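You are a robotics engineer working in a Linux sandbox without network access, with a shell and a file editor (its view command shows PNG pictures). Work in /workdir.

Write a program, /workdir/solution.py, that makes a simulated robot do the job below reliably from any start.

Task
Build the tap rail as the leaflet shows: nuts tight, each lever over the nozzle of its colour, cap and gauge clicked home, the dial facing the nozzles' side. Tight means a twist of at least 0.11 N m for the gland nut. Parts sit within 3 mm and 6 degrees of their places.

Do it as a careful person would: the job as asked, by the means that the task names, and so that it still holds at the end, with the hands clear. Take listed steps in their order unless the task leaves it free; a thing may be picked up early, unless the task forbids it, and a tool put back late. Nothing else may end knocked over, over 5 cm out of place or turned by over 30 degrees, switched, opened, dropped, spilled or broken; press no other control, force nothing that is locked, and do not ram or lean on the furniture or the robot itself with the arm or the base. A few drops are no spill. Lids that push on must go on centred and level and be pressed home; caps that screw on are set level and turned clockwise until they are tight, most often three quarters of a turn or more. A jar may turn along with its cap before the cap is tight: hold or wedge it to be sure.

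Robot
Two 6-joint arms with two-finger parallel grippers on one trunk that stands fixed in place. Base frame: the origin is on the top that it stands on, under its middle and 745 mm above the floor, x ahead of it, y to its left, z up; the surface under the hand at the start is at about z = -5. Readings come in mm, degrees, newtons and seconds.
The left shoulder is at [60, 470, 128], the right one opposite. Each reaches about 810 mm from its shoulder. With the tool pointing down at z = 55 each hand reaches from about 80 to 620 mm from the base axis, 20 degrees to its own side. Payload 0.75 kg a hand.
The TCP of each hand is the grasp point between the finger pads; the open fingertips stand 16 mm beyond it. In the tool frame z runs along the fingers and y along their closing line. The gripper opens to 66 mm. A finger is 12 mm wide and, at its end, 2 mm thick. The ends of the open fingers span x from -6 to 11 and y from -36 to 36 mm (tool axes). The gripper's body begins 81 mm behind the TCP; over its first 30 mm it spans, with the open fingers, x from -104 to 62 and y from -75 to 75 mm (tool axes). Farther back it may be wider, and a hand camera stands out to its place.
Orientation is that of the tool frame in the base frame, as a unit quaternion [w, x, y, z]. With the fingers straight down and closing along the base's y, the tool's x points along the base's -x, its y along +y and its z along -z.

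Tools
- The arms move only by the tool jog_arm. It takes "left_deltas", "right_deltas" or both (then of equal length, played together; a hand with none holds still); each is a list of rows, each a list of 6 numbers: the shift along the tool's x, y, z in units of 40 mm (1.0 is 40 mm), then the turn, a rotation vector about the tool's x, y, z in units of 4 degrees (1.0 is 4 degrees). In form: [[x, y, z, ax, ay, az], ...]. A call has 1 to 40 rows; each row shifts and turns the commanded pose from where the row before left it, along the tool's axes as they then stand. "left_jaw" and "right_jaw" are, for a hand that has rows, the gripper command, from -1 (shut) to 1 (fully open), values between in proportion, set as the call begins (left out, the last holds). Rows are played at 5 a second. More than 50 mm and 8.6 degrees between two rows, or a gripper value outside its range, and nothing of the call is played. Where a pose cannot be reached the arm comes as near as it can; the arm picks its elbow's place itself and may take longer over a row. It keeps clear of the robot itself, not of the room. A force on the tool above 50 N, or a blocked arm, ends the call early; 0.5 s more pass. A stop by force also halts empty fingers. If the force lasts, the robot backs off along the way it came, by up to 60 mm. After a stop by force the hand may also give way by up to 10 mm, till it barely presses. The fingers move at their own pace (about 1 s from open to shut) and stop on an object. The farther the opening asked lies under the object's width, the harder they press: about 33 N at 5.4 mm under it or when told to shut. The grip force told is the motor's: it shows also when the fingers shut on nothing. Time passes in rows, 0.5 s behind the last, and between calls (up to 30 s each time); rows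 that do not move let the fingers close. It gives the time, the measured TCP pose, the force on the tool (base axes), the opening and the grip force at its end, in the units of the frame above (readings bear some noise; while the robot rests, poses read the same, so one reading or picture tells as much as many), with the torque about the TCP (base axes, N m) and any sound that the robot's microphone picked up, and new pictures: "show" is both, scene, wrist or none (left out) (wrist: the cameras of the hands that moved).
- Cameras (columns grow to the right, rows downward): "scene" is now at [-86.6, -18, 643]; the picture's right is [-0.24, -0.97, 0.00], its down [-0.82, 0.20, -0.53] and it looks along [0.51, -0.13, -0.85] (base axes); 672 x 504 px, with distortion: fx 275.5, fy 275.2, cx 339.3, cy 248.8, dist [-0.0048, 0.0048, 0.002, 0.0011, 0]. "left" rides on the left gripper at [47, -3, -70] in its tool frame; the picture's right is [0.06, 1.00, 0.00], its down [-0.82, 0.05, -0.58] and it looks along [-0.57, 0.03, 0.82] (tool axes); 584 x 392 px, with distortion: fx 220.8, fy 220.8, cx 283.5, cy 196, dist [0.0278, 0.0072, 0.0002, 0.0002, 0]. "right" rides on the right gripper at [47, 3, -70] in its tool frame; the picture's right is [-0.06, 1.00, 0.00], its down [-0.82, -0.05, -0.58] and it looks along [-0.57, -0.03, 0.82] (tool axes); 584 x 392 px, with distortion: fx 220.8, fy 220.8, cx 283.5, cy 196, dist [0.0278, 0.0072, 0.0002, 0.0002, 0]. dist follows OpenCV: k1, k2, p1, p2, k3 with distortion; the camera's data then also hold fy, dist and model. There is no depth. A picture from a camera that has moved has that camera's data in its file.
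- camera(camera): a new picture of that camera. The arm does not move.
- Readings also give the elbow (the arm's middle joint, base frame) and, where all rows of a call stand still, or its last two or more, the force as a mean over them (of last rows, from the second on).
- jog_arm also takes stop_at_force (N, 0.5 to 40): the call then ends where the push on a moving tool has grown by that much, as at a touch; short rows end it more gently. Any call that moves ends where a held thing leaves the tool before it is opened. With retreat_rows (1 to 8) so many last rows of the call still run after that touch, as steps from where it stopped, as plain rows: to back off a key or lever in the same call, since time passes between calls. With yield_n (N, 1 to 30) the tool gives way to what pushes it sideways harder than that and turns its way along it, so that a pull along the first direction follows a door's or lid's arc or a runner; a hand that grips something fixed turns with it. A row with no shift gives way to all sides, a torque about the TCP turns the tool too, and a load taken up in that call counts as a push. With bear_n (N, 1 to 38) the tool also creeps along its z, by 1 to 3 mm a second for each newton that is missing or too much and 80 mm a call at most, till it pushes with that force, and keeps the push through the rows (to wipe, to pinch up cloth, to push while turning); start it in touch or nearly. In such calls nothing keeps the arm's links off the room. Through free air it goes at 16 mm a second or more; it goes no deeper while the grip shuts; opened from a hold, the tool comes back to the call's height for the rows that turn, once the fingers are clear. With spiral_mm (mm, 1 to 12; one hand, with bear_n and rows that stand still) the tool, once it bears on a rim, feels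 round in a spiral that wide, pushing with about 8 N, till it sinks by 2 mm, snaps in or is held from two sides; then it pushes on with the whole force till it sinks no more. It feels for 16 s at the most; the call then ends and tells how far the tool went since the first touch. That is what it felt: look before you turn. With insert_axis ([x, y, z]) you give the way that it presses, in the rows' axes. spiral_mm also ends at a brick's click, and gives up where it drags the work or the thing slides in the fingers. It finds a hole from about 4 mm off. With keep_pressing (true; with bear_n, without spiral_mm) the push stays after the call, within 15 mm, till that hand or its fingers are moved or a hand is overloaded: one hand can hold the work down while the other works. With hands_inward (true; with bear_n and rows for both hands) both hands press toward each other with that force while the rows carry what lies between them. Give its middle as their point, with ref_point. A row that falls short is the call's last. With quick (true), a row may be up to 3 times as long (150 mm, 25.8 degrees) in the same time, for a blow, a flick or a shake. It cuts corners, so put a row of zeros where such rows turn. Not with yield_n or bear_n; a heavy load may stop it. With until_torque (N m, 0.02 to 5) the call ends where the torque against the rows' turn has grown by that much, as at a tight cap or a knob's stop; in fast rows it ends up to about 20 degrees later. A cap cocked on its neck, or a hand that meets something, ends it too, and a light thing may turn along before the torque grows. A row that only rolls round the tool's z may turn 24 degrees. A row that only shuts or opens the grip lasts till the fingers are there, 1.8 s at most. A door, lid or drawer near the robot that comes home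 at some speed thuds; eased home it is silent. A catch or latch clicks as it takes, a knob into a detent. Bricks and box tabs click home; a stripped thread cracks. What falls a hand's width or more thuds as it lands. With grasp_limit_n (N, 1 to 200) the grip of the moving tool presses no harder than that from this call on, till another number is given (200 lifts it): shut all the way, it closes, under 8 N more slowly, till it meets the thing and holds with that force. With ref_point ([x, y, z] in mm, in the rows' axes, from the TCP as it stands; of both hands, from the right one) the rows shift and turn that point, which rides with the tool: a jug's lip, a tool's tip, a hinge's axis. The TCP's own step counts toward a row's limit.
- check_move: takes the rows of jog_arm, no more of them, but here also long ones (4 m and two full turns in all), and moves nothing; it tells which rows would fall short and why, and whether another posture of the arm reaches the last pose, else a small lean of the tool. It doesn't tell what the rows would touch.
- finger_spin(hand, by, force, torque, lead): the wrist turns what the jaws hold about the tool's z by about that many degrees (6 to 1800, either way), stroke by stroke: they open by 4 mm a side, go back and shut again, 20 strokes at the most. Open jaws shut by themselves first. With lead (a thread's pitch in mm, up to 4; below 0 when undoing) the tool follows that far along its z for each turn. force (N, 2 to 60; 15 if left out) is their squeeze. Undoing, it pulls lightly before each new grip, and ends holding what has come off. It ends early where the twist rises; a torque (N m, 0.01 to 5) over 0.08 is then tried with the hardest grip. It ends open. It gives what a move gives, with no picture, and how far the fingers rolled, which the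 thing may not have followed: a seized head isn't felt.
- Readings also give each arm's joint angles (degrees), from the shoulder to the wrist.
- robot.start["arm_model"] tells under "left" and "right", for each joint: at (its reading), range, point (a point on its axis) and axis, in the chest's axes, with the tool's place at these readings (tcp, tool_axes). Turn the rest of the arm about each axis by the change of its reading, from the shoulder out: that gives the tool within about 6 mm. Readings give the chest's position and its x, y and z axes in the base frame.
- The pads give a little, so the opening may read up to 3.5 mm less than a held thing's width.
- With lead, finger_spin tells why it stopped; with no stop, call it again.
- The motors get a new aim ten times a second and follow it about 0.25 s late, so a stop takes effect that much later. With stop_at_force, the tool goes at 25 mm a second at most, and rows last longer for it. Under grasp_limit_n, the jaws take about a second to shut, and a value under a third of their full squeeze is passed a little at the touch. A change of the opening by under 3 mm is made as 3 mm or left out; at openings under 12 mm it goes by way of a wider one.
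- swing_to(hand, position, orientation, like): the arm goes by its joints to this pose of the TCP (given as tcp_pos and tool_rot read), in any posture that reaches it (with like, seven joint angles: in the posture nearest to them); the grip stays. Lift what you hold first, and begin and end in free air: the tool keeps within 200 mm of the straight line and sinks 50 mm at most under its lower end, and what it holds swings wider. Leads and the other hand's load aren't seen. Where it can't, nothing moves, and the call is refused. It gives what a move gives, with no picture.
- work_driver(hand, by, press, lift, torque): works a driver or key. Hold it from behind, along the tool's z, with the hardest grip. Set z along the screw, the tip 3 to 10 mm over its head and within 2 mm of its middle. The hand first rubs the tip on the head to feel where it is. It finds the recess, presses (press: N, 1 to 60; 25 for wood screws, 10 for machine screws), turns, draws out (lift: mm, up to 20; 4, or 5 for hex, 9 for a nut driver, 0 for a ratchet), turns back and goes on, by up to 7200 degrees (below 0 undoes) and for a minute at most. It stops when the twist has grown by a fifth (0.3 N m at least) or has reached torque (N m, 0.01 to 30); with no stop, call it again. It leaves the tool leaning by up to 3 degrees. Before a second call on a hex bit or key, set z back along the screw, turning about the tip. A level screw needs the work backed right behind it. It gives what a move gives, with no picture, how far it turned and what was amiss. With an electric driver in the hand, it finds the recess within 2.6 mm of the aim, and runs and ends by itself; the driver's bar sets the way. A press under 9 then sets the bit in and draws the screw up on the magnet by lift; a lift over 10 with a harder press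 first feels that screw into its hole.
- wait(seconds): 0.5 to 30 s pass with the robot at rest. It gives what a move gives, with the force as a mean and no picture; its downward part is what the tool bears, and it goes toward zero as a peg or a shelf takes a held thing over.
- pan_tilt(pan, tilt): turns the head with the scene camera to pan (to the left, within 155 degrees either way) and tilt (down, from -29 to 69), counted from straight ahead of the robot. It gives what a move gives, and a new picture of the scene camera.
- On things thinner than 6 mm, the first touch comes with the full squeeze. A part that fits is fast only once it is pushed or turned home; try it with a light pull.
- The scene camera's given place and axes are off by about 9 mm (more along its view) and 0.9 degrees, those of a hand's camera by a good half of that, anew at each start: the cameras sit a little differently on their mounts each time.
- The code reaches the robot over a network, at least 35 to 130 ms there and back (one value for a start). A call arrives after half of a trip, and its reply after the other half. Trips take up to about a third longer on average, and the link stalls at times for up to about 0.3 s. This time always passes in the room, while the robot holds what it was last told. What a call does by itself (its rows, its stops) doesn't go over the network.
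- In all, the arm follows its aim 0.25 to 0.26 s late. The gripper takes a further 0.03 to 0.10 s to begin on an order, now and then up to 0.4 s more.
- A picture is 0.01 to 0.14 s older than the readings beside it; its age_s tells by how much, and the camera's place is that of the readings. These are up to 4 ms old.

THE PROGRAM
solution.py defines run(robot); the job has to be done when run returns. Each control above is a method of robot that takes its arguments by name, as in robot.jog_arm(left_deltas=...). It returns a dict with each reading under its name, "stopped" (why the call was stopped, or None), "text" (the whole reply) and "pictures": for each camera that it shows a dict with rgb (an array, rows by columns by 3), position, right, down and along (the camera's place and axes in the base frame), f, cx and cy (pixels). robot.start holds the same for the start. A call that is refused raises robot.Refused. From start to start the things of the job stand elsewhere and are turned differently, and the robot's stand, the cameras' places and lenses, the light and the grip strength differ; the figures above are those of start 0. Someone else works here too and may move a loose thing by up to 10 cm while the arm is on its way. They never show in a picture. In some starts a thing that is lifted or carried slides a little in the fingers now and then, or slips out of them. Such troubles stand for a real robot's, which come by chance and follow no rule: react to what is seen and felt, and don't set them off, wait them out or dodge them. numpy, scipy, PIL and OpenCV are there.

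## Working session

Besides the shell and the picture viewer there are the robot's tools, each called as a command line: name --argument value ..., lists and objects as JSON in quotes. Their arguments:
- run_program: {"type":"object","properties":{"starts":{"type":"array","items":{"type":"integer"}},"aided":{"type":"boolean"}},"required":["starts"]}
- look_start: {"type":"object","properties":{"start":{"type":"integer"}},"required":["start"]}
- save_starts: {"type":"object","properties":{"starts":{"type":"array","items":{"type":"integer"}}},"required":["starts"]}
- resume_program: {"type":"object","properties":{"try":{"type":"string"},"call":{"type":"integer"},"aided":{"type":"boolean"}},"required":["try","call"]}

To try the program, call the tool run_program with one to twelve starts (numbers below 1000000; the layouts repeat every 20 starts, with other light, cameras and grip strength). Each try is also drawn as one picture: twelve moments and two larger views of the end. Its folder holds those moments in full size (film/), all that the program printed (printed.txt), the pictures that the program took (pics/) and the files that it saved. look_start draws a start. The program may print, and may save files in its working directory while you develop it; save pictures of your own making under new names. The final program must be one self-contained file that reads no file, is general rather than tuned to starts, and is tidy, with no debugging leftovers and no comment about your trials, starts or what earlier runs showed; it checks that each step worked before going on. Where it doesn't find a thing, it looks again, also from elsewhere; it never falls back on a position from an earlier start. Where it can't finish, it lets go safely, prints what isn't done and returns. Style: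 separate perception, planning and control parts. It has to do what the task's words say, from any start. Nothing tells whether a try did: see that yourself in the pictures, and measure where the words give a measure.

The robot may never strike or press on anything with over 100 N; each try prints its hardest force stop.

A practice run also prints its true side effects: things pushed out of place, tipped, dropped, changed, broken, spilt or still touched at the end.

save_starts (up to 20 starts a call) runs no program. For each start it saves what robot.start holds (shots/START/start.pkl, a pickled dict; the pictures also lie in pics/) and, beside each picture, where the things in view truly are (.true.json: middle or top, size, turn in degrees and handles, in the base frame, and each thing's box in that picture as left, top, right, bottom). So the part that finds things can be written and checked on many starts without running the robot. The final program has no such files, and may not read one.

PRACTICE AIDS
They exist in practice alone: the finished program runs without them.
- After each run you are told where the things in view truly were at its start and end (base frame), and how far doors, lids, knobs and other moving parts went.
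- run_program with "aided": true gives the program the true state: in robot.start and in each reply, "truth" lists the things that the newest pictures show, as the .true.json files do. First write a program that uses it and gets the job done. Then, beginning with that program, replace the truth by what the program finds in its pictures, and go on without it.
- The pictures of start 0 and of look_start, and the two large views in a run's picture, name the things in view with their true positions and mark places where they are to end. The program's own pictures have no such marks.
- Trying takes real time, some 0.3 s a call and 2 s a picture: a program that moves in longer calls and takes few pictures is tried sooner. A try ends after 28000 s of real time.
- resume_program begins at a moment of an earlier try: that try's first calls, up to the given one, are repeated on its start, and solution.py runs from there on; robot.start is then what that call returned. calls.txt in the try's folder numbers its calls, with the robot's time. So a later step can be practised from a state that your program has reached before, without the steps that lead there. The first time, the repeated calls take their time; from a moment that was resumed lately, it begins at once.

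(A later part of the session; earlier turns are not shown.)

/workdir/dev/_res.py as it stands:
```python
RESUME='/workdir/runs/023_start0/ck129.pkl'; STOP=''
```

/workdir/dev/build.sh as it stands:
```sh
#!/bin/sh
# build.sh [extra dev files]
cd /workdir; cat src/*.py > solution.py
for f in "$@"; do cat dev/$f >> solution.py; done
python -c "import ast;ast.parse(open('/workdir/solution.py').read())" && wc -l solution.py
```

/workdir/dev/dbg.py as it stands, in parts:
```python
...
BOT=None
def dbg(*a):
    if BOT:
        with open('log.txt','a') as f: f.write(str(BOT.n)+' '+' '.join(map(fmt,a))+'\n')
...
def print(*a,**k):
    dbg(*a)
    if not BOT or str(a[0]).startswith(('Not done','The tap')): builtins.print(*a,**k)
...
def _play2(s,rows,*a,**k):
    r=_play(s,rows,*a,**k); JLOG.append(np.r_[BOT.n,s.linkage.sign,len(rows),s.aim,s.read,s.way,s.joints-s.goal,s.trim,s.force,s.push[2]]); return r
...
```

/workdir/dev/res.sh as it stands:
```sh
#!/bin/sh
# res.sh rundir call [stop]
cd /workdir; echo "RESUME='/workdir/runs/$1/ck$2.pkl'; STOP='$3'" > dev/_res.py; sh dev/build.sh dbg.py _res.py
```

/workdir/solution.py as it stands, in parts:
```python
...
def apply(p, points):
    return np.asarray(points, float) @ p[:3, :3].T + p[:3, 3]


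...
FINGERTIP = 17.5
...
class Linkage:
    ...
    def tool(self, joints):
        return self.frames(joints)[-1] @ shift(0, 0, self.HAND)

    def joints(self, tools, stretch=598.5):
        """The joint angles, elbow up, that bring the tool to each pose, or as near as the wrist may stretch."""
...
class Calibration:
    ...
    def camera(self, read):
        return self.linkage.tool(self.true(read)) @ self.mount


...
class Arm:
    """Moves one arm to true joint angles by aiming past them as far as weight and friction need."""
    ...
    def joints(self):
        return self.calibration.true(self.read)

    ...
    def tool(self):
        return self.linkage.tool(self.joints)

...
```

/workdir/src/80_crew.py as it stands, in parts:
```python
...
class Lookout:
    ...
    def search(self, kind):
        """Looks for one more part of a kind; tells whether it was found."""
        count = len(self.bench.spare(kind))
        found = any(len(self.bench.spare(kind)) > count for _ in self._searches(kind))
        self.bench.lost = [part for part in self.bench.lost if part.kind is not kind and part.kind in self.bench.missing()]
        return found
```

run_program --starts '[1,3,4,7]' --aided true

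```text
start 1: the program ran to its end; ended at 1182 s after 590 calls; force stops 0; side effects: none; picture: runs/027_start1/film.png
truly, at the start (base frame, mm): tap rail middle [272.0, -47.0, 27.0], turned -19.0 degrees; taper plug middle [352.0, 256.0, 37.0], turned 84.0 degrees; red tap lever middle [466.0, -436.0, 17.0], turned -90.0 degrees; taper plug middle [409.0, 171.0, 37.0], turned -136.0 degrees; yellow tap lever middle [221.0, -253.0, 9.0], turned -97.0 degrees; taper plug middle [366.0, 177.0, 37.0], turned -51.0 degrees; blue tap lever middle [393.0, -270.0, 17.0], turned -59.0 degrees; gland nut middle [272.0, 319.0, 14.0], turned 13.0 degrees; gland nut middle [390.0, 318.0, 17.0], turned 46.0 degrees; gland nut middle [248.0, 117.0, 17.0], turned 10.0 degrees; blanking cap middle [153.0, 225.0, 10.0], turned 27.0 degrees; pressure gauge middle [326.0, -438.0, 21.0], turned 129.0 degrees; tap rail parts board middle [363.0, -351.0, 12.0], turned -90.0 degrees; tap rail parts board middle [311.0, 215.0, 13.0], turned -87.0 degrees; tap rail leaflet middle [585.0, -80.0, 132.0], turned -86.0 degrees
truly, at the end (base frame, mm): tap rail middle [271.0, -47.0, 27.0], turned -22.0 degrees; taper plug middle [333.0, -71.0, 56.0], turned -21.0 degrees; red tap lever middle [203.0, -39.0, 78.0], turned -21.0 degrees; taper plug middle [210.0, -22.0, 56.0], turned 159.0 degrees; yellow tap lever middle [265.0, -64.0, 78.0], turned 159.0 degrees; taper plug middle [272.0, -47.0, 56.0], turned -21.0 degrees; blue tap lever middle [327.0, -88.0, 78.0], turned -21.0 degrees; gland nut middle [333.0, -71.0, 53.0], turned 55.0 degrees; gland nut middle [210.0, -22.0, 53.0], turned 13.0 degrees; gland nut middle [271.0, -47.0, 53.0], turned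 -2.0 degrees; blanking cap middle [160.0, -2.0, 43.0], turned 12.0 degrees; pressure gauge middle [383.0, -91.0, 67.0], turned -21.0 degrees; tap rail parts board middle [363.0, -351.0, 12.0], turned -90.0 degrees; tap rail parts board middle [311.0, 215.0, 13.0], turned -87.0 degrees
The tap rail is built.

start 3: the program ran to its end; ended at 1840 s after 692 calls; force stops 0; side effects: none; picture: runs/027_start3/film.png
truly, at the start (base frame, mm): tap rail middle [343.0, 81.0, 26.0], turned -40.0 degrees; taper plug middle [322.0, 501.0, 9.0], turned 25.0 degrees; red tap lever middle [483.0, -246.0, 16.0], turned -157.0 degrees; taper plug middle [359.0, 323.0, 37.0], turned -61.0 degrees; yellow tap lever middle [487.0, -141.0, 13.0], turned -125.0 degrees; taper plug middle [414.0, 368.0, 27.0], turned 164.0 degrees; blue tap lever middle [429.0, -258.0, 16.0], turned 163.0 degrees; gland nut middle [331.0, 387.0, 16.0], turned -33.0 degrees; gland nut middle [228.0, 416.0, 16.0], turned 121.0 degrees; gland nut middle [239.0, 252.0, 16.0], turned -109.0 degrees; blanking cap middle [163.0, 356.0, 10.0], turned 94.0 degrees; pressure gauge middle [235.0, -130.0, 15.0], turned 163.0 degrees; tap rail parts board middle [294.0, 356.0, 12.0], turned -82.0 degrees; tap rail parts board middle [373.0, -199.0, 12.0], turned -82.0 degrees; tap rail leaflet middle [607.0, 69.0, 132.0], turned -80.0 degrees
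truly, at the end (base frame, mm): tap rail middle [351.0, 75.0, 26.0], turned -49.0 degrees; taper plug middle [394.0, 26.0, 56.0], turned -49.0 degrees; red tap lever middle [294.0, 114.0, 78.0], turned -51.0 degrees; taper plug middle [351.0, 76.0, 56.0], turned -49.0 degrees; yellow tap lever middle [337.0, 64.0, 78.0], turned -49.0 degrees; taper plug middle [308.0, 125.0, 56.0], turned 129.0 degrees; blue tap lever middle [380.0, 14.0, 78.0], turned -49.0 degrees; gland nut middle [394.0, 25.0, 52.0], turned -32.0 degrees; gland nut middle [308.0, 125.0, 52.0], turned 80.0 degrees; gland nut middle [351.0, 75.0, 52.0], turned -97.0 degrees; blanking cap middle [163.0, 356.0, 10.0], turned 94.0 degrees; pressure gauge middle [235.0, -130.0, 15.0], turned 163.0 degrees; tap rail parts board middle [294.0, 356.0, 12.0], turned -82.0 degrees; tap rail parts board middle [373.0, -199.0, 12.0], turned -82.0 degrees

start 4: the program ran to its end; ended at 1202 s after 595 calls; force stops 0; side effects: none; picture: runs/027_start4/film.png
truly, at the start (base frame, mm): tap rail middle [286.0, 79.0, 19.0], turned 32.0 degrees; taper plug middle [363.0, 402.0, 29.0], turned -54.0 degrees; red tap lever middle [204.0, -349.0, 1.0], turned -19.0 degrees; taper plug middle [322.0, 313.0, 29.0], turned -120.0 degrees; yellow tap lever middle [189.0, -204.0, 9.0], turned 70.0 degrees; taper plug middle [144.0, 305.0, 2.0], turned -93.0 degrees; blue tap lever middle [307.0, -168.0, 9.0], turned -60.0 degrees; gland nut middle [299.0, 425.0, 6.0], turned -37.0 degrees; gland nut middle [406.0, 230.0, 5.0], turned 23.0 degrees; gland nut middle [237.0, 270.0, 9.0], turned 126.0 degrees; blanking cap middle [227.0, 417.0, 12.0], turned 135.0 degrees; pressure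 gauge middle [321.0, -336.0, 13.0], turned -155.0 degrees; tap rail leaflet middle [534.0, 5.0, 125.0], turned -97.0 degrees; tap rail parts board middle [236.0, -232.0, 4.0], turned -102.0 degrees; tap rail parts board middle [297.0, 318.0, 5.0], turned -97.0 degrees
truly, at the end (base frame, mm): tap rail middle [286.0, 80.0, 19.0], turned 32.0 degrees; taper plug middle [286.0, 80.0, 48.0], turned -148.0 degrees; red tap lever middle [240.0, 29.0, 71.0], turned -148.0 degrees; yellow tap lever middle [295.0, 65.0, 70.0], turned 32.0 degrees; taper plug middle [342.0, 115.0, 48.0], turned 33.0 degrees; blue tap lever middle [352.0, 99.0, 70.0], turned 33.0 degrees; gland nut middle [286.0, 80.0, 45.0], turned -134.0 degrees; gland nut middle [342.0, 115.0, 45.0], turned 13.0 degrees; gland nut middle [230.0, 45.0, 45.0], turned 90.0 degrees; blanking cap middle [184.0, 16.0, 35.0], turned 90.0 degrees; pressure gauge middle [388.0, 143.0, 59.0], turned 32.0 degrees; tap rail parts board middle [297.0, 318.0, 5.0], turned -97.0 degrees; tap rail parts board middle [237.0, -232.0, 4.0], turned -102.0 degrees
The tap rail is built.

start 7: the program ran to its end; ended at 1499 s after 690 calls; force stops 0; side effects: none; picture: runs/027_start7/film.png
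truly, at the start (base frame, mm): tap rail middle [329.0, -65.0, 23.0], turned -97.0 degrees; taper plug middle [413.0, 177.0, 33.0], turned -180.0 degrees; red tap lever middle [365.0, -416.0, 13.0], turned 156.0 degrees; taper plug middle [473.0, 226.0, 5.0], turned -106.0 degrees; yellow tap lever middle [437.0, -411.0, 10.0], turned 40.0 degrees; taper plug middle [400.0, 218.0, 33.0], turned -54.0 degrees; blue tap lever middle [406.0, -272.0, 13.0], turned -66.0 degrees; gland nut middle [291.0, 295.0, 13.0], turned -13.0 degrees; gland nut middle [213.0, 212.0, 9.0], turned -104.0 degrees; gland nut middle [303.0, 167.0, 13.0], turned -33.0 degrees; blanking cap middle [238.0, 319.0, 16.0], turned -93.0 degrees; pressure gauge middle [235.0, -279.0, 17.0], turned 2.0 degrees; tap rail parts board middle [331.0, 220.0, 9.0], turned -91.0 degrees; tap rail leaflet middle [578.0, -55.0, 128.0], turned -85.0 degrees; tap rail parts board middle [319.0, -340.0, 8.0], turned -91.0 degrees
truly, at the end (base frame, mm): tap rail middle [331.0, -66.0, 23.0], turned -98.0 degrees; taper plug middle [331.0, -67.0, 52.0], turned 83.0 degrees; red tap lever middle [322.0, 2.0, 74.0], turned -97.0 degrees; taper plug middle [322.0, -131.0, 52.0], turned -98.0 degrees; yellow tap lever middle [313.0, -64.0, 74.0], turned -97.0 degrees; taper plug middle [340.0, -1.0, 52.0], turned -97.0 degrees; blue tap lever middle [304.0, -128.0, 74.0], turned -98.0 degrees; gland nut middle [340.0, -1.0, 49.0], turned -25.0 degrees; gland nut middle [331.0, -66.0, 49.0], turned -19.0 degrees; gland nut middle [322.0, -131.0, 49.0], turned -55.0 degrees; blanking cap middle [347.0, 53.0, 39.0], turned -110.0 degrees; pressure gauge middle [314.0, -185.0, 63.0], turned -97.0 degrees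; tap rail parts board middle [318.0, -341.0, 8.0], turned -91.0 degrees; tap rail parts board middle [331.0, 220.0, 9.0], turned -91.0 degrees
The tap rail is built.
```

```bash
cd /workdir/dev; ./L 27 | cut -c1-230
```

```text
## 027_start1
 cal8 5 of 6 leaflet 0.71 cal8 6 of 6 leaflet 0.48
52 plug: l0/0s h0.1 (z-0.3 y12.7) (z-0.4 y-5.7) (z-0.1 y0.0)
99 plug: l5/5s in@106q0.52 h0.5 (z0.1 y1.6)
123 plug: l15/15s h0.5 (z-0.1 y6.9) in@152q0.47 (z-0.1 y-1.3)
157 nut: l0/0s h1.0 (z1.3 y-1.3) T0.44
   221 CHANGED tap rail [272.0 -47.0 27.0] -19.00 0 -> [272.0 -44.0 27.0] -20.00 0 (z-1.4 y-1.1)
221 nut: l5/5s in@231q0.44 in@232q0.49 h1.5 (z0.6 y-0.2) T0.38 (z-1.8 y-0.3)
285 nut: l15/15s loc@289q-0.01
   289 nut of the blue tap, tight: the gland nut is no longer where it was <lose locate reach grasp> l15/15s h1.1 (z1.2 y-0.0) T0.45
   357 CHANGED tap rail [272.0 -44.0 27.0] -20.00 0 -> [271.0 -46.0 27.0] -21.00 0 (z-1.7 y-1.5)
357 red: (z-0.4 y5.7) r1/0s h1.1 (z0.1 y1.5) (z-0.4 y0.6)
395 yello: (z-0.0 y-2.7) r50/40t r0/0s h0.5 (z0.7 y0.5)
440 blue: (z0.3 y1.1) r0/0s h-0.8 (z0.1 y1.0)
464 blank: l1/0s h1.0 (z-0.5 y-0.2) SNAP (z-0.5 y-1.2)
506 press: r46/45s h1.1 (z0.6 y-139.6) r0/0s in@534q0.54 in@535q0.47 in@536q0.52 h11.3 in@543q0.53 h11.7 h0.3 (z-0.6 y0.3) in@571q0.52 SNAP (z-1.4 y0.2) (z0.6 y0.4) (z1.0 y0.4) (z-0.0 y0.7) (z-1.4 y-1.2) (z-3.3 y1.4)
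   589 The tap rail is built.
ta1 re1 ta1 ye1 ta1 bl1 gl gl gl bl pr1 590 total real 1035 cpu 124
## 027_start3
 cal8 5 of 7 leaflet 0.80 cal8 7 of 7 leaflet 0.64 fou@136q0.53
136 plug: l0/0s h-1.6 (z-0.4 y5.0) (z-0.0 y5.2) (z-0.1 y1.2)
183 plug: l0/0s in@190q0.47 in@192q0.44 h-0.3 (z-0.3 y7.3) in@211q0.48 (z-0.1 y1.2)
216 plug: l51/35s loc@218q0.51 h0.4 (z-0.3 y2.0)
239 nut: l0/0s h1.0 (z1.4 y0.9) T0.30
   301 CHANGED tap rail [343.0 81.0 26.0] -40.00 0 -> [343.0 76.0 26.0] -45.00 0 (z-0.6 y2.1)
301 nut: l0/0s in@311q0.54 h0.9 (z1.6 y1.8) T0.36
   365 CHANGED tap rail [343.0 76.0 26.0] -45.00 0 -> [349.0 73.0 26.0] -47.00 0 (z-0.2 y3.5)
365 nut: l5/5s loc@367q0.1
   367 nut of the blue tap, tight: the gland nut is no longer where it was <lose locate reach grasp> l5/5s h1.2 ins@393q0.53 (z1.1 y1.3) T0.28
   439 CHANGED tap rail [349.0 73.0 26.0] -47.00 0 -> [351.0 75.0 26.0] -49.00 0 (z-0.6 y3.5)
439 red: (z-0.1 y-0.9) r25/25s
   450 red lever over its nozzle: the red lever can't go in as it is held <set_in bring advance do> (z0.1 y-1.0) l0/0s in@469q0.47 in@470q0.42 in@471q0.45 h0.6 (z-0.8 y-0.9)
483 yello: (z-0.0 y4.4) r22/30s in@493q0.49 h0.3 (z0.0 y0.4)
508 blue: (z-0.0 y3.8) r15/10t loc@513q0.38
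   513 blue lever over its nozzle: the blue lever is no longer where it was <lose locate reach grasp> (z-0.0 y0.0)
   521 gone yellow lever -0.27 r15/15s in@530q0.48 in@531q0.51 h-0.1 (z-0.0 y0.2)
543 blank:
   543 blanking cap, clicked home: the blanking cap can't be taken as it seems to lie <lose choose_move bring advance>
   551 landmark ((0.63 [0.3 1.4 1.3 -0.1 0.5 -0.1]) (0.63 [0.3 1.4 1.3 -0.1 0.5 -0.1]))
   552 landmark ((0.92 [0.9 0.1 -1.2 -0.1 0.1 0.1]) (0.92 [0.9 0.1 -1.1 -0.1 0.1 0.1]))
   554 landmark ((0.93 [0.2 0.3 -0.3 0.1 -0.2 0.1]) (0.93 [0.2 0.3 -0.3 0.1 -0.2 0.1]))
   564 blanking cap, clicked home: no free way for the left arm <travel look_from scan comb>
   571 landmark ((0.61 [0.4 -0.1 0.8 -0.2 0.5 -0.0]) (0.62 [0.4 -0.1 0.7 -0.2 0.5 -0.0]))
   572 landmark ((0.91 [-0.2 0.2 -1.2 -0.0 0.0 0.1]) (0.91 [-0.3 0.1 -1.2 -0.0 0.0 0.1]))
   574 landmark ((0.94 [0.3 -0.3 -0.3 0.0 -0.2 -0.0]) (0.94 [0.3 -0.3 -0.3 -0.0 -0.2 -0.0]))
   584 blanking cap, clicked home: no free way for the left arm <travel look_from scan comb>
   591 landmark ((0.63 [-0.5 -0.3 0.8 -0.4 0.7 0.0]) (0.63 [-0.5 -0.3 0.8 -0.4 0.7 0.0]))
   592 landmark ((0.92 [-0.1 -0.1 -1.3 -0.0 0.2 -0.0]) (0.92 [-0.1 -0.1 -1.3 -0.1 0.2 -0.0]))
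   594 landmark ((0.94 [-0.1 0.2 -0.5 0.2 -0.2 -0.0]) (0.94 [-0.1 0.2 -0.5 0.2 -0.2 -0.0]))
   605 blanking cap, clicked home: no free way for the left arm <travel look_from scan comb>
   612 landmark ((0.62 [0.2 0.5 0.7 -0.2 0.7 -0.0]) (0.62 [0.2 0.5 0.7 -0.2 0.7 -0.0]))
   613 landmark ((0.91 [0.1 -0.5 -1.0 -0.1 0.1 -0.0]) (0.91 [0.1 -0.5 -1.0 -0.1 0.2 -0.0]))
   615 landmark ((0.93 [-0.8 -0.1 -0.2 0.0 -0.1 0.1]) (0.93 [-0.8 -0.1 -0.2 0.0 -0.1 0.1]))
   626 blanking cap, clicked home: no free way for the left arm <travel look_from scan comb>
   633 landmark ((0.62 [-0.1 0.0 0.6 -0.1 0.7 0.0]) (0.62 [-0.1 0.0 0.5 -0.1 0.7 0.0]))
   634 landmark ((0.93 [0.5 0.4 -0.9 0.0 -0.0 0.1]) (0.93 [0.5 0.4 -0.9 0.0 -0.0 0.1]))
   636 landmark ((0.93 [0.3 0.1 -0.4 -0.1 -0.2 0.0]) (0.93 [0.3 0.1 -0.4 -0.1 -0.2 0.1]))
   646 blanking cap, clicked home: no free way for the left arm <travel look_from scan comb>
   653 landmark ((0.61 [0.3 -0.3 0.6 -0.2 0.6 0.1]) (0.61 [0.3 -0.3 0.6 -0.2 0.6 0.0]))
   654 landmark ((0.92 [-0.1 -0.2 -1.1 -0.1 0.0 -0.1]) (0.92 [-0.1 -0.2 -1.1 -0.0 0.1 -0.1]))
   656 landmark ((0.93 [-0.1 0.3 -0.3 0.2 -0.1 -0.2]) (0.93 [-0.1 0.3 -0.3 0.2 -0.1 -0.1]))
   667 blanking cap, clicked home: no free way for the left arm <travel look_from scan comb>
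   674 landmark ((0.62 [-0.1 0.4 0.9 -0.0 0.6 -0.0]) (0.62 [-0.1 0.4 0.8 -0.0 0.6 -0.0]))
   675 landmark ((0.91 [-0.6 0.1 -1.3 -0.0 0.1 0.1]) (0.92 [-0.6 0.1 -1.3 -0.1 0.1 0.1]))
   677 landmark ((0.94 [0.7 0.2 -0.1 0.2 -0.3 -0.0]) (0.94 [0.7 0.2 -0.1 0.2 -0.3 -0.0]))
   688 blanking cap, clicked home: no free way for the left arm <travel look_from scan comb>
   691 TIMEOUT
ta0 re-2 ta0 ye0 ta-2 bl0 gl gl gl BAD[blanking -335.4 42.5 11.0 y143.0 t90.0] BAD[pressure 78.6 -222.0 16.0 y-148.0 t83.0] 692 total real -98498 cpu 291
## 027_start4
 cal8 6 of 6 leaflet 0.67 cal8 7 of 7 leaflet 0.60
52 plug: l0/0s h-0.2 (z0.1 y-3.4) (z-0.1 y-3.6) in@96q0.51 (z-0.3 y-6.4) in@109q0.46 (z-0.1 y-12.5) (z-0.1 y-1.3)
125 plug: l0/0s in@133q0.52 h-0.3 (z-0.2 y2.6)
147 plug: l35/55t l1/0s h-0.3 (z-0.2 y2.2)
185 nut: l0/0s h1.1 (z0.0 y-0.2) T0.44 (z-1.0 y1.0)
239 nut: l14/10s loc@241q0.05
   241 nut of the yellow tap, tight: the gland nut is no longer where it was <lose locate reach grasp> l18/10s in@254q0.52 h1.1 (z0.6 y1.2) T0.27 (z-1.2 y1.8)
305 nut: l0/0s h0.7 (z1.3 y-0.4) T0.38 (z-0.3 y-1.0)
364 red: (z-0.2 y-0.5) r40/50t l0/0s
   382 red lever over its nozzle: no free way for the right arm <travel park travel look_from> (z-0.1 y0.5) l0/0s h0.8 (z0.7 y0.1)
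408 yello: (z-0.2 y-1.0) r20/20s h-0.0 (z0.9 y0.2)
430 blue: (z-0.2 y-0.8) r0/0t in@441q0.54 l0/0s in@457q0.49 in@458q0.48 in@459q0.52 h1.0 (z0.1 y0.7)
475 blank: l2/0s h0.8 (z-0.1 y-0.5) SNAP (z-0.1 y-0.5)
508 press: r45/45s h0.3 (z-0.1 y-98.5) r45/45s
   539 pressure gauge, clicked home: the pressure gauge can't go in as it is held <set_in bring advance do> r46/45s h0.3 base@569s0.41 (z-1.9 y1.6) SNAP (z-1.3 y-1.6) (z1.7 y0.1) (z0.1 y-0.1) (z0.8 y0.4) (z-0.6 y-1.3) (z-1.5 y0.2)
   594 The tap rail is built.
ta0 re0 ye0 ta1 bl1 gl gl gl bl pr0 595 total real 1041 cpu 125
## 027_start7
 cal8 6 of 6 leaflet 0.72 cal8 6 of 6 leaflet 0.73
58 plug: l1/0s h-0.0 (z0.1 y2.6)
81 plug: l15/15s h-1.3 (z-0.2 y-8.9) in@110q0.39 (z-0.2 y7.8) (z-0.1 y-5.0) in@133q0.36 (z-0.3 y-3.4)
137 plug: l22/70t
   148 plug of the blue tap: no free way for the left arm <travel look_from put bring> r0/0s h-0.0 (z0.0 y6.7) in@188q0.32 (z-0.1 y8.7) in@200q0.35 (z-0.2 y13.0) in@212q0.36 (z-0.1 y-5.3) (z0.2 y-2.2)
229 nut: l0/0s h0.6 (z0.4 y-3.5) T0.41 (z-1.2 y6.1)
295 nut: l10/15s h1.5 (z1.4 y0.9) T0.32
   354 CHANGED tap rail [329.0 -65.0 23.0] -97.00 0 -> [328.0 -67.0 23.0] -97.00 0 (z-2.4 y-7.2)
357 nut: l25/25s h3.2 h1.1
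   392 CHANGED tap rail [328.0 -67.0 23.0] -97.00 0 -> [328.0 -69.0 23.0] -97.00 0 (z0.2 y0.7) T0.44
   435 CHANGED tap rail [328.0 -69.0 23.0] -97.00 0 -> [331.0 -66.0 23.0] -98.00 0 (z-0.9 y-1.3)
435 red: (z0.0 y4.0) r5/5s in@445q0.53 in@446q0.48 h1.1 (z0.9 y-0.2)
459 yello: (z0.3 y2.3) r15/5s loc@461q0.53 h0.8 (z1.5 y0.3)
486 blue: (z0.1 y-0.6) r1/0s loc@488q0.16
   488 blue lever over its nozzle: the blue lever is no longer where it was <lose locate reach grasp> (z0.2 y-1.3) r0/0s in@503q0.52 h1.0 (z1.3 y-0.9)
517 blank: l0/0s h-0.2 (z-0.8 y0.5) SNAP (z-0.8 y0.1)
552 press: r26/65s loc@554q0.41
   554 pressure gauge, clicked home: the pressure gauge is no longer where it was <lose locate reach grasp>
   559 landmark ((0.68 [-0.0 -0.2 0.8 0.0 0.5 -0.3]) (0.68 [-0.0 -0.2 0.8 0.0 0.5 -0.3]))
   561 landmark ((0.97 [-0.4 -0.2 -0.4 0.2 -0.1 0.0]) (0.97 [-0.4 -0.2 -0.4 0.2 -0.1 0.0]))
   563 landmark ((0.88 [0.2 1.1 -1.0 -0.2 0.2 0.2]) (0.88 [0.2 1.1 -1.0 -0.2 0.2 0.2])) r26/65s h-0.5 (z-0.8 y-119.1) r2/0s h11.8 h1.0 (z-2.3 y-0.7) in@669q0.46 SNAP (z-0.7 y0.8) (z0.6 y-0.2) (z1.2 y0.0) (z1.5 y-0.8) (z-1.9 y-0.6)
   689 The tap rail is built.
ta1 re1 ta0 ye1 ta1 bl0 gl gl gl bl pr1 690 total real 1248 cpu 154
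```

```bash
cd /workdir/runs && for d in 027_start* 025_start22 025_start3; do echo $d; python3 - $d <<'E'
import sys,re
cur=''
for l in open(sys.argv[1]+'/log.txt'):
    w=l.split()
    if len(w)>1 and w[1] in('stroke','more'):
        e=re.search(r'err \[(.*?)\]',l)[1].split(); F=re.search(r'F \[(.*?)\]',l)[1].split()
        cur+=f" {'S' if w[1]=='stroke' else ''}{w[-1]}:{w[-5]}"+(f"({float(e[0]):.0f},{float(e[1]):.0f},{float(e[2]):.0f})" if w[1]=='stroke' else ''); last=(e,F)
    elif cur and '=====' in l: print(cur,'| err',*last[0][:3],'F',*last[1]); cur=''
E
done
```

```text
027_start1
 S160:0.02(0,-1,-1) S160:0.05(-0,0,-3) S159:0.03(-0,-0,-4) S-35:-0.14(0,0,0) -35:0.03 -33:0.10 -31:0.14 -29:0.19 -27:0.20 -25:0.18 -24:0.22 -22:0.20 -19:0.23 -19:0.44 | err -1.7 -0.2 0.1 F 0.9 1.1 -4.3
 S160:0.01(-0,-0,-2) S160:0.04(-0,-0,-6) S159:0.03(-0,-0,-6) S-17:-0.13(0,0,0) -17:0.09 -15:0.13 -13:0.16 -11:0.16 -9:0.13 -7:0.17 -5:0.16 -5:0.38 | err -0.7 -1.0 0.1 F 3.7 5.7 -11.8
 S160:0.00(-0,-0,-2) S159:0.09(-0,-2,-6) S159:0.04(0,-0,-6) S-20:-0.11(0,0,0) -20:0.12 -18:0.19 -16:0.14 -14:0.17 -12:0.16 -10:0.18 -8:0.20 -8:0.45 | err -0.2 -0.2 0.2 F 1.7 1.5 -11.5
027_start3
 S159:0.05(-1,1,-2) S160:0.03(1,-1,-4) S159:0.03(-0,-0,-4) S-27:-0.10(0,0,0) -26:0.10 -24:0.08 -22:0.12 -20:0.08 -18:0.16 -16:0.14 -14:0.09 -12:0.14 -10:0.14 -8:0.19 -7:0.30 | err 0.5 0.4 0.1 F -1.0 1.0 -11.2
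 S160:0.05(0,-0,-2) S160:0.07(-1,0,-5) S160:0.04(-1,1,-5) S-35:-0.08(0,0,0) -34:0.12 -32:0.14 -31:0.13 -28:0.12 -27:0.13 -25:0.14 -23:0.17 -20:0.19 -19:0.20 -17:0.17 -15:0.20 -13:0.22 -12:0.36 | err 1.3 2.5 -0.2 F -1.4 2.7 -8.2
 S160:-0.02(-0,0,-5) S160:0.04(-2,2,-6) S160:0.01(1,-0,-6) S-32:-0.03(0,0,0) -31:0.06 -29:0.06 -27:0.05 -25:0.04 -23:0.07 -21:0.06 -19:0.05 -17:0.08 -15:0.09 -13:0.09 -11:0.08 -9:0.10 -9:0.28 | err -0.2 -0.5 -0.0 F 0.1 -0.7 -7.4
027_start4
 S160:0.04(0,0,-2) S160:0.06(-1,1,-3) S160:0.02(0,0,-4) S-36:-0.06(0,0,0) -35:0.10 -33:0.08 -31:0.15 -31:0.44 | err -0.0 0.1 -0.0 F -1.5 2.7 -8.8
 S160:0.00(1,0,-2) S160:-0.04(1,-0,-3) S159:-0.02(1,-0,-3) S-33:-0.07(0,0,0) -32:0.05 -30:0.08 -28:0.09 -26:0.07 -24:0.10 -22:0.13 -20:0.14 -18:0.09 -17:0.27 | err -0.1 -0.2 -0.0 F 1.8 -4.0 -7.9
 S160:0.00(0,0,-2) S160:-0.03(-0,1,-4) S160:-0.02(1,-0,-5) S-35:-0.14(0,0,0) -35:0.12 -33:0.09 -31:0.26 -31:0.38 | err 0.0 0.0 0.1 F 2.6 -5.0 -5.0
027_start7
 S160:0.03(-0,1,-2) S160:0.00(-0,0,-6) S160:0.02(-0,1,-5) S-34:-0.08(0,0,0) -33:0.04 -32:0.14 -29:0.09 -28:0.13 -25:0.15 -24:0.17 -22:0.14 -20:0.18 -17:0.19 -16:0.17 -15:0.41 | err 0.1 0.0 0.1 F 3.8 6.7 -8.4
 S160:0.03(-0,-0,-1) S160:0.00(-0,1,-4) S159:0.01(-0,0,-4) S-32:-0.12(0,0,0) -32:0.14 -30:0.14 -28:0.13 -26:0.19 -24:0.15 -22:0.19 -21:0.32 | err -0.9 -1.2 0.4 F 1.2 0.9 -11.5
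 S160:0.06(-1,-1,-3) S160:0.01(-0,0,-4) S159:0.01(-1,0,-5) S-14:-0.08(0,0,0) -14:0.12 -12:0.13 -10:0.16 -9:0.15 -7:0.16 -4:0.15 -3:0.19 -1:0.19 1:0.19 3:0.20 3:0.44 | err -1.5 0.8 -0.1 F -0.1 1.1 -3.3
025_start22
 S160:0.09(-1,1,-3) S159:0.05(-0,0,-3) S159:0.05(-0,0,-2) S-23:-0.19(0,0,0) -23:0.14 -22:0.14 -20:0.20 -18:0.19 -16:0.20 -14:0.27 | err 0.2 0.3 -0.0 F -2.3 2.0 -2.0
 S160:0.02(-0,0,-1) S160:0.03(0,-0,-2) S160:0.08(0,-0,-2) S0:-0.02(0,0,0) 1:0.08 3:0.07 4:0.10 7:0.13 8:0.16 10:0.16 12:0.13 15:0.16 15:0.37 | err 1.0 0.5 0.4 F -1.9 3.4 -0.8
 S160:0.05(-0,2,-2) S160:0.01(1,-0,-2) S160:-0.02(1,0,-2) S-34:-0.12(0,0,0) -34:0.10 -31:0.13 -30:0.20 -28:0.22 -26:0.19 -24:0.24 -22:0.20 -20:0.22 -19:0.38 | err 0.1 1.0 0.1 F -1.5 3.7 -1.1
025_start3
 S160:0.08(-0,0,-2) S160:0.04(-0,0,-3) S160:0.06(-0,0,-4) S-24:-0.14(0,0,0) -23:0.16 -22:0.16 -20:0.19 -18:0.20 -16:0.14 -14:0.15 -13:0.34 | err 0.8 0.6 0.2 F -0.2 0.4 -6.1
 S160:0.06(-1,0,-4) S160:0.03(-0,0,-4) S160:0.03(-0,0,-4) S-26:-0.10(0,0,0) -25:0.11 -23:0.12 -21:0.11 -19:0.15 -17:0.15 -15:0.16 -13:0.18 -12:0.22 -10:0.34 | err 0.5 0.9 0.0 F 0.8 -2.1 -6.7
 S160:0.03(0,0,-0) S160:0.02(0,0,-2) S159:0.03(0,0,-2) S-36:-0.13(0,0,0) -35:0.07 -33:0.09 -31:0.09 -30:0.14 -27:0.10 -25:0.12 -24:0.15 -22:0.18 -21:0.41 | err -0.7 1.8 0.7 F 0.8 -2.4 -6.4
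```

```bash
cd /workdir/dev && cat >> dbg.py <<'E'
SPY=None
def _play3(s,rows,*a,**k):
    r=_play2(s,rows,*a,**k)
    if SPY and any(f.name in SPY[0] for f in traceback.extract_stack()):
        T=BOT._r.camera(camera=s.side).get('truth',[])
        dbg('SPY',traceback.extract_stack()[-2].name,len(rows),'tips',apply(s.tool,FINGERTIP*Z),'ax',np.degrees(s.tool[:2,2]),'roll',round(s.joints[5]),'F',s.force,[(np.array(t['centre']),round(t['yaw']),t['tilt']) for t in T if t['name']==SPY[1]])
    return r
Arm._play=_play3
E
sh res.sh 027_start3 239 "nut of the blue" && echo "SPY=(['screw_down'],'tap rail')" >> ../solution.py
```

```text
2624 solution.py
```

resume_program --try "027_start3" --call 239 --aided true

```text
start 3: the program ran to its end; ended at 915 s after 199 calls; force stops 0; side effects: none; picture: runs/028_start3/film.png
truly, at the start (base frame, mm): tap rail middle [343.0, 81.0, 26.0], turned -40.0 degrees; taper plug middle [322.0, 501.0, 9.0], turned 25.0 degrees; red tap lever middle [483.0, -246.0, 16.0], turned -157.0 degrees; taper plug middle [359.0, 323.0, 37.0], turned -61.0 degrees; yellow tap lever middle [487.0, -141.0, 13.0], turned -125.0 degrees; taper plug middle [414.0, 368.0, 27.0], turned 164.0 degrees; blue tap lever middle [429.0, -258.0, 16.0], turned 163.0 degrees; gland nut middle [331.0, 387.0, 16.0], turned -33.0 degrees; gland nut middle [228.0, 416.0, 16.0], turned 121.0 degrees; gland nut middle [239.0, 252.0, 16.0], turned -109.0 degrees; blanking cap middle [163.0, 356.0, 10.0], turned 94.0 degrees; pressure gauge middle [235.0, -130.0, 15.0], turned 163.0 degrees; tap rail parts board middle [294.0, 356.0, 12.0], turned -82.0 degrees; tap rail parts board middle [373.0, -199.0, 12.0], turned -82.0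 degrees; tap rail leaflet middle [607.0, 69.0, 132.0], turned -80.0 degrees
truly, at the end (base frame, mm): tap rail middle [345.0, 81.0, 26.0], turned -42.0 degrees; taper plug middle [394.0, 36.0, 56.0], turned -42.0 degrees; red tap lever middle [483.0, -246.0, 16.0], turned -157.0 degrees; taper plug middle [345.0, 81.0, 56.0], turned -42.0 degrees; yellow tap lever middle [487.0, -141.0, 13.0], turned -125.0 degrees; taper plug middle [296.0, 125.0, 56.0], turned 137.0 degrees; blue tap lever middle [429.0, -258.0, 16.0], turned 163.0 degrees; gland nut middle [265.0, 337.0, 16.0], turned -40.0 degrees; gland nut middle [296.0, 125.0, 52.0], turned 88.0 degrees; gland nut middle [345.0, 81.0, 52.0], turned -110.0 degrees; blanking cap middle [163.0, 356.0, 10.0], turned 94.0 degrees; pressure gauge middle [235.0, -130.0, 15.0], turned 163.0 degrees; tap rail leaflet middle [607.0, 69.0, 132.0], turned -80.0 degrees; tap rail parts board middle [373.0, -199.0, 12.0], turned -82.0 degrees; tap rail parts board middle [294.0, 356.0, 12.0], turned -82.0 degrees
```

```bash
cd /workdir/runs && grep "SPY\|base" 028_start3/log.txt | cut -c1-140 | sed 's/SPY //'
```

```text
247 base s 0.64 1801 [-0.2 -0.8 0.2 -0.1 -0.0 -0.2]
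248 base s 0.64 1649 [-0.0 0.2 0.4 0.0 -0.0 -0.0]
260 base s 0.69 1971 [-0.3 -0.0 0.4 0.0 0.1 0.1]
261 follow 11 tips [295.0 123.0 86.3] ax [0.0 0.1] roll -160 F [0.9 -0.8 2.7] (([343.0 81.0 26.0] -40 0))
262 follow 4 tips [294.2 122.8 63.2] ax [-0.1 -0.0] roll -160 F [0.8 -1.6 2.9] (([343.0 81.0 26.0] -40 0))
263 follow 4 tips [296.3 123.8 43.1] ax [0.4 0.3] roll -161 F [1.2 -1.6 2.4] (([343.0 81.0 26.0] -40 0))
264 grip 6 tips [296.1 124.0 42.0] ax [0.4 0.1] roll -161 F [1.4 -2.0 3.6] (([343.0 81.0 26.0] -40 0))
265 follow 20 tips [296.1 123.8 41.5] ax [0.3 0.1] roll 160 F [0.4 -1.0 0.1] (([343.0 81.0 26.0] -40 0))
266 grip 3 tips [296.0 123.9 41.4] ax [0.3 0.1] roll 160 F [0.8 -2.5 1.6] (([343.0 81.0 26.0] -40 0))
268 follow 48 tips [295.6 125.2 41.0] ax [0.2 0.4] roll -160 F [-1.5 2.4 -0.3] (([343.0 81.0 26.0] -40 0))
269 follow 1 tips [295.7 123.9 41.1] ax [0.3 0.0] roll -160 F [0.0 -0.4 1.0] (([343.0 81.0 26.0] -40 0))
270 grip 6 tips [295.8 123.9 41.1] ax [0.3 0.0] roll -160 F [0.5 -0.4 0.9] (([343.0 81.0 26.0] -40 0))
271 follow 20 tips [295.5 123.7 39.8] ax [0.1 0.1] roll 160 F [0.5 -2.0 2.5] (([343.0 81.0 26.0] -40 0))
272 grip 3 tips [295.6 123.7 39.8] ax [0.1 0.1] roll 160 F [0.2 0.2 1.7] (([343.0 81.0 26.0] -40 0))
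274 follow 48 tips [295.6 124.4 38.9] ax [0.0 0.2] roll -161 F [0.0 0.1 0.3] (([343.0 81.0 26.0] -40 0))
275 grip 6 tips [295.7 124.5 38.9] ax [0.0 0.2] roll -161 F [-1.4 0.6 1.5] (([343.0 81.0 26.0] -40 0))
276 follow 20 tips [295.1 124.4 38.2] ax [-0.0 0.3] roll 159 F [-0.3 1.3 -0.9] (([343.0 81.0 26.0] -40 0))
277 grip 3 tips [295.1 124.5 38.2] ax [-0.1 0.3] roll 160 F [-1.2 0.7 -0.7] (([343.0 81.0 26.0] -40 0))
279 follow 48 tips [295.2 124.4 38.3] ax [-0.0 0.1] roll -160 F [-1.0 0.6 -0.8] (([343.0 81.0 26.0] -40 0))
280 grip 6 tips [295.3 125.6 38.2] ax [-0.1 0.4] roll -161 F [-0.8 1.5 0.3] (([343.0 81.0 26.0] -40 0))
281 follow 3 tips [295.6 125.5 38.1] ax [-0.0 0.4] roll -147 F [0.4 -0.6 0.8] (([343.0 81.0 26.0] -40 0))
282 follow 16 tips [296.4 124.4 37.9] ax [0.3 0.1] roll -34 F [-1.2 3.2 4.1] (([343.0 82.0 26.0] -41 0))
283 follow 1 tips [296.4 124.3 38.0] ax [0.2 0.1] roll -33 F [-0.5 0.5 -3.7] (([343.0 82.0 26.0] -41 0))
284 follow 1 tips [296.4 124.3 38.1] ax [0.3 0.2] roll -31 F [-0.7 1.2 -5.0] (([343.0 82.0 26.0] -41 0))
285 follow 1 tips [296.4 124.3 38.0] ax [0.3 0.1] roll -29 F [-0.7 0.4 -5.5] (([343.0 82.0 26.0] -41 0))
286 follow 1 tips [296.4 124.1 38.0] ax [0.3 0.0] roll -27 F [0.3 -1.1 -6.6] (([343.0 82.0 26.0] -41 0))
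287 follow 1 tips [296.4 124.2 38.0] ax [0.2 0.0] roll -25 F [-0.8 0.1 -7.8] (([343.0 82.0 26.0] -41 0))
288 follow 1 tips [296.4 124.2 38.1] ax [0.3 0.1] roll -24 F [0.2 -0.1 -9.2] (([343.0 82.0 26.0] -41 0))
289 follow 1 tips [296.4 124.0 38.1] ax [0.4 0.0] roll -22 F [0.2 -1.3 -8.8] (([343.0 82.0 26.0] -41 0))
290 follow 1 tips [296.4 124.0 38.0] ax [0.2 0.1] roll -19 F [-0.1 -0.7 -9.2] (([343.0 82.0 26.0] -41 0))
291 follow 1 tips [296.4 123.9 38.0] ax [0.4 0.0] roll -18 F [-0.9 0.8 -10.2] (([343.0 82.0 26.0] -41 0))
292 follow 1 tips [296.4 123.9 38.0] ax [0.3 -0.0] roll -16 F [-0.3 -0.5 -11.0] (([343.0 82.0 26.0] -41 0))
293 follow 1 tips [296.9 123.8 38.0] ax [0.4 -0.1] roll -16 F [-0.9 0.3 -8.1] (([343.0 82.0 26.0] -41 0))
294 follow 1 tips [297.3 123.8 38.0] ax [0.4 -0.1] roll -15 F [-0.5 1.1 -6.2] (([344.0 81.0 26.0] -41 0))
295 grip 3 tips [298.4 121.9 39.5] ax [0.7 -0.7] roll -16 F [0.2 0.3 -2.4] (([344.0 81.0 26.0] -41 0))
296 follow 1 tips [300.3 119.3 41.6] ax [1.2 -1.4] roll -16 F [2.1 -3.4 -1.3] (([344.0 81.0 26.0] -41 0))
297 grip 2 tips [300.5 119.0 41.7] ax [1.3 -1.5] roll -16 F [2.2 -3.8 -2.1] (([344.0 81.0 26.0] -41 0))
298 follow 8 tips [300.3 120.5 118.4] ax [1.8 -2.3] roll -16 F [0.9 -1.4 -3.4] (([344.0 81.0 26.0] -41 0))
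298 base s 0.57 1816 [0.2 0.5 0.1 -0.4 -0.3 -0.5]
307 base s 0.66 1906 [-0.4 0.4 -0.1 -0.2 0.2 0.1]
308 base s 0.63 1768 [0.1 -0.3 -0.1 -0.1 0.1 -0.1]
321 base s 0.70 1870 [0.0 0.2 -0.1 -0.2 0.2 0.1]
322 follow 9 tips [346.1 80.7 85.7] ax [0.1 0.1] roll -160 F [1.7 -1.6 1.9] (([344.0 81.0 26.0] -41 0))
323 follow 4 tips [346.0 80.4 64.1] ax [0.2 -0.2] roll -160 F [0.7 -1.0 1.2] (([344.0 81.0 26.0] -41 0))
324 follow 4 tips [345.1 81.5 42.4] ax [-0.0 0.1] roll -160 F [0.6 -1.8 1.7] (([344.0 81.0 26.0] -41 0))
325 grip 6 tips [345.7 81.7 41.5] ax [0.2 0.2] roll -160 F [-3.1 2.6 2.3] (([344.0 81.0 26.0] -41 0))
326 follow 20 tips [345.6 81.7 40.4] ax [0.1 0.1] roll 160 F [-1.7 2.3 1.2] (([344.0 81.0 26.0] -41 0))
327 grip 3 tips [345.6 81.7 40.4] ax [0.1 0.1] roll 160 F [1.3 -2.1 2.3] (([344.0 81.0 26.0] -41 0))
329 follow 48 tips [344.9 82.8 38.5] ax [-0.1 0.4] roll -160 F [-0.2 -0.5 0.9] (([344.0 81.0 26.0] -41 0))
330 follow 1 tips [344.9 82.6 38.6] ax [-0.0 0.4] roll -160 F [-1.9 2.4 0.5] (([344.0 81.0 26.0] -41 0))
331 follow 1 tips [344.9 82.6 38.6] ax [-0.0 0.4] roll -160 F [-1.8 3.0 0.9] (([344.0 81.0 26.0] -41 0))
332 follow 1 tips [345.6 81.6 38.6] ax [0.1 0.2] roll -161 F [-0.3 0.9 1.6] (([344.0 81.0 26.0] -41 0))
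333 grip 6 tips [345.4 81.3 38.6] ax [0.1 0.0] roll -161 F [-2.0 1.9 1.8] (([344.0 81.0 26.0] -41 0))
334 follow 20 tips [345.6 81.1 37.5] ax [0.0 -0.0] roll 159 F [0.3 0.6 1.2] (([344.0 81.0 26.0] -41 0))
335 grip 3 tips [346.5 80.4 37.7] ax [0.4 -0.1] roll 159 F [0.7 -1.4 -0.3] (([344.0 81.0 26.0] -41 0))
337 follow 48 tips [346.3 80.2 37.2] ax [0.1 -0.1] roll -160 F [2.5 -1.9 2.1] (([344.0 81.0 26.0] -41 0))
338 follow 1 tips [345.8 82.8 37.1] ax [0.0 0.4] roll -160 F [-0.9 0.8 -0.1] (([344.0 81.0 26.0] -41 0))
339 grip 6 tips [345.2 83.3 36.9] ax [-0.1 0.6] roll -160 F [0.6 0.0 0.8] (([344.0 81.0 26.0] -41 0))
340 follow 20 tips [343.6 83.3 36.5] ax [-0.3 0.8] roll 159 F [-2.5 2.9 -0.6] (([343.0 82.0 26.0] -41 0))
341 grip 3 tips [343.9 83.1 36.5] ax [-0.3 0.8] roll 160 F [-0.1 0.1 1.0] (([343.0 82.0 26.0] -41 0))
343 follow 48 tips [343.5 83.2 36.5] ax [-0.4 0.8] roll -160 F [-0.5 0.9 0.3] (([343.0 82.0 26.0] -41 0))
344 follow 1 tips [345.0 81.7 36.5] ax [0.0 0.4] roll -161 F [-0.1 1.3 -0.4] (([343.0 82.0 26.0] -41 0))
345 grip 6 tips [345.2 81.8 36.5] ax [0.1 0.5] roll -161 F [-2.5 2.9 0.4] (([343.0 82.0 26.0] -41 0))
346 follow 3 tips [345.1 81.8 36.5] ax [0.1 0.4] roll -147 F [-1.4 2.3 0.1] (([343.0 82.0 26.0] -41 0))
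347 follow 16 tips [345.3 81.5 36.5] ax [0.1 0.4] roll -34 F [0.5 -1.3 2.0] (([345.0 81.0 26.0] -42 0))
348 follow 1 tips [345.2 81.6 36.4] ax [0.0 0.3] roll -33 F [1.6 -0.8 -3.6] (([345.0 81.0 26.0] -42 0))
349 follow 1 tips [345.2 81.6 36.4] ax [0.1 0.3] roll -31 F [-0.2 0.1 -5.2] (([345.0 81.0 26.0] -42 0))
350 follow 1 tips [345.4 81.7 36.5] ax [0.2 0.3] roll -29 F [-1.9 1.3 -7.2] (([345.0 81.0 26.0] -42 0))
351 follow 1 tips [345.3 81.7 36.4] ax [0.1 0.3] roll -27 F [-0.3 -0.3 -6.7] (([345.0 81.0 26.0] -42 0))
352 follow 1 tips [345.3 81.8 36.4] ax [0.1 0.3] roll -25 F [-3.5 4.0 -9.6] (([345.0 81.0 26.0] -42 0))
353 follow 1 tips [345.3 81.8 36.5] ax [0.0 0.4] roll -23 F [-2.5 4.3 -10.0] (([345.0 81.0 26.0] -42 0))
354 follow 1 tips [345.4 81.9 36.5] ax [0.1 0.3] roll -21 F [-3.3 3.9 -11.3] (([345.0 81.0 26.0] -42 0))
355 follow 1 tips [345.4 81.9 36.5] ax [0.0 0.4] roll -20 F [-2.0 2.8 -10.5] (([345.0 81.0 26.0] -42 0))
356 follow 1 tips [345.4 82.0 36.5] ax [-0.1 0.4] roll -18 F [-2.1 1.8 -11.9] (([345.0 81.0 26.0] -42 0))
357 follow 1 tips [345.5 82.0 36.5] ax [-0.0 0.3] roll -15 F [-0.6 0.8 -11.4] (([345.0 81.0 26.0] -42 0))
358 follow 1 tips [345.5 82.1 36.5] ax [0.0 0.4] roll -15 F [2.8 -2.7 -10.6] (([345.0 81.0 26.0] -42 0))
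359 follow 1 tips [345.5 82.0 36.5] ax [-0.0 0.3] roll -15 F [2.7 -3.0 -8.5] (([345.0 81.0 26.0] -42 0))
360 grip 3 tips [346.3 81.0 39.2] ax [0.3 -0.1] roll -16 F [1.2 0.3 -2.1] (([345.0 81.0 26.0] -42 0))
361 follow 1 tips [346.3 80.2 41.2] ax [0.3 -0.4] roll -16 F [2.2 -2.1 -2.0] (([345.0 81.0 26.0] -42 0))
362 grip 2 tips [346.4 80.0 41.4] ax [0.4 -0.5] roll -16 F [2.3 -2.3 -1.4] (([345.0 81.0 26.0] -42 0))
363 follow 8 tips [347.7 79.3 121.1] ax [1.1 -1.3] roll -16 F [0.0 -0.8 -3.3] (([345.0 81.0 26.0] -42 0))
363 base s 0.59 1560 [1.0 0.0 0.3 -0.4 -0.2 -1.1]
```

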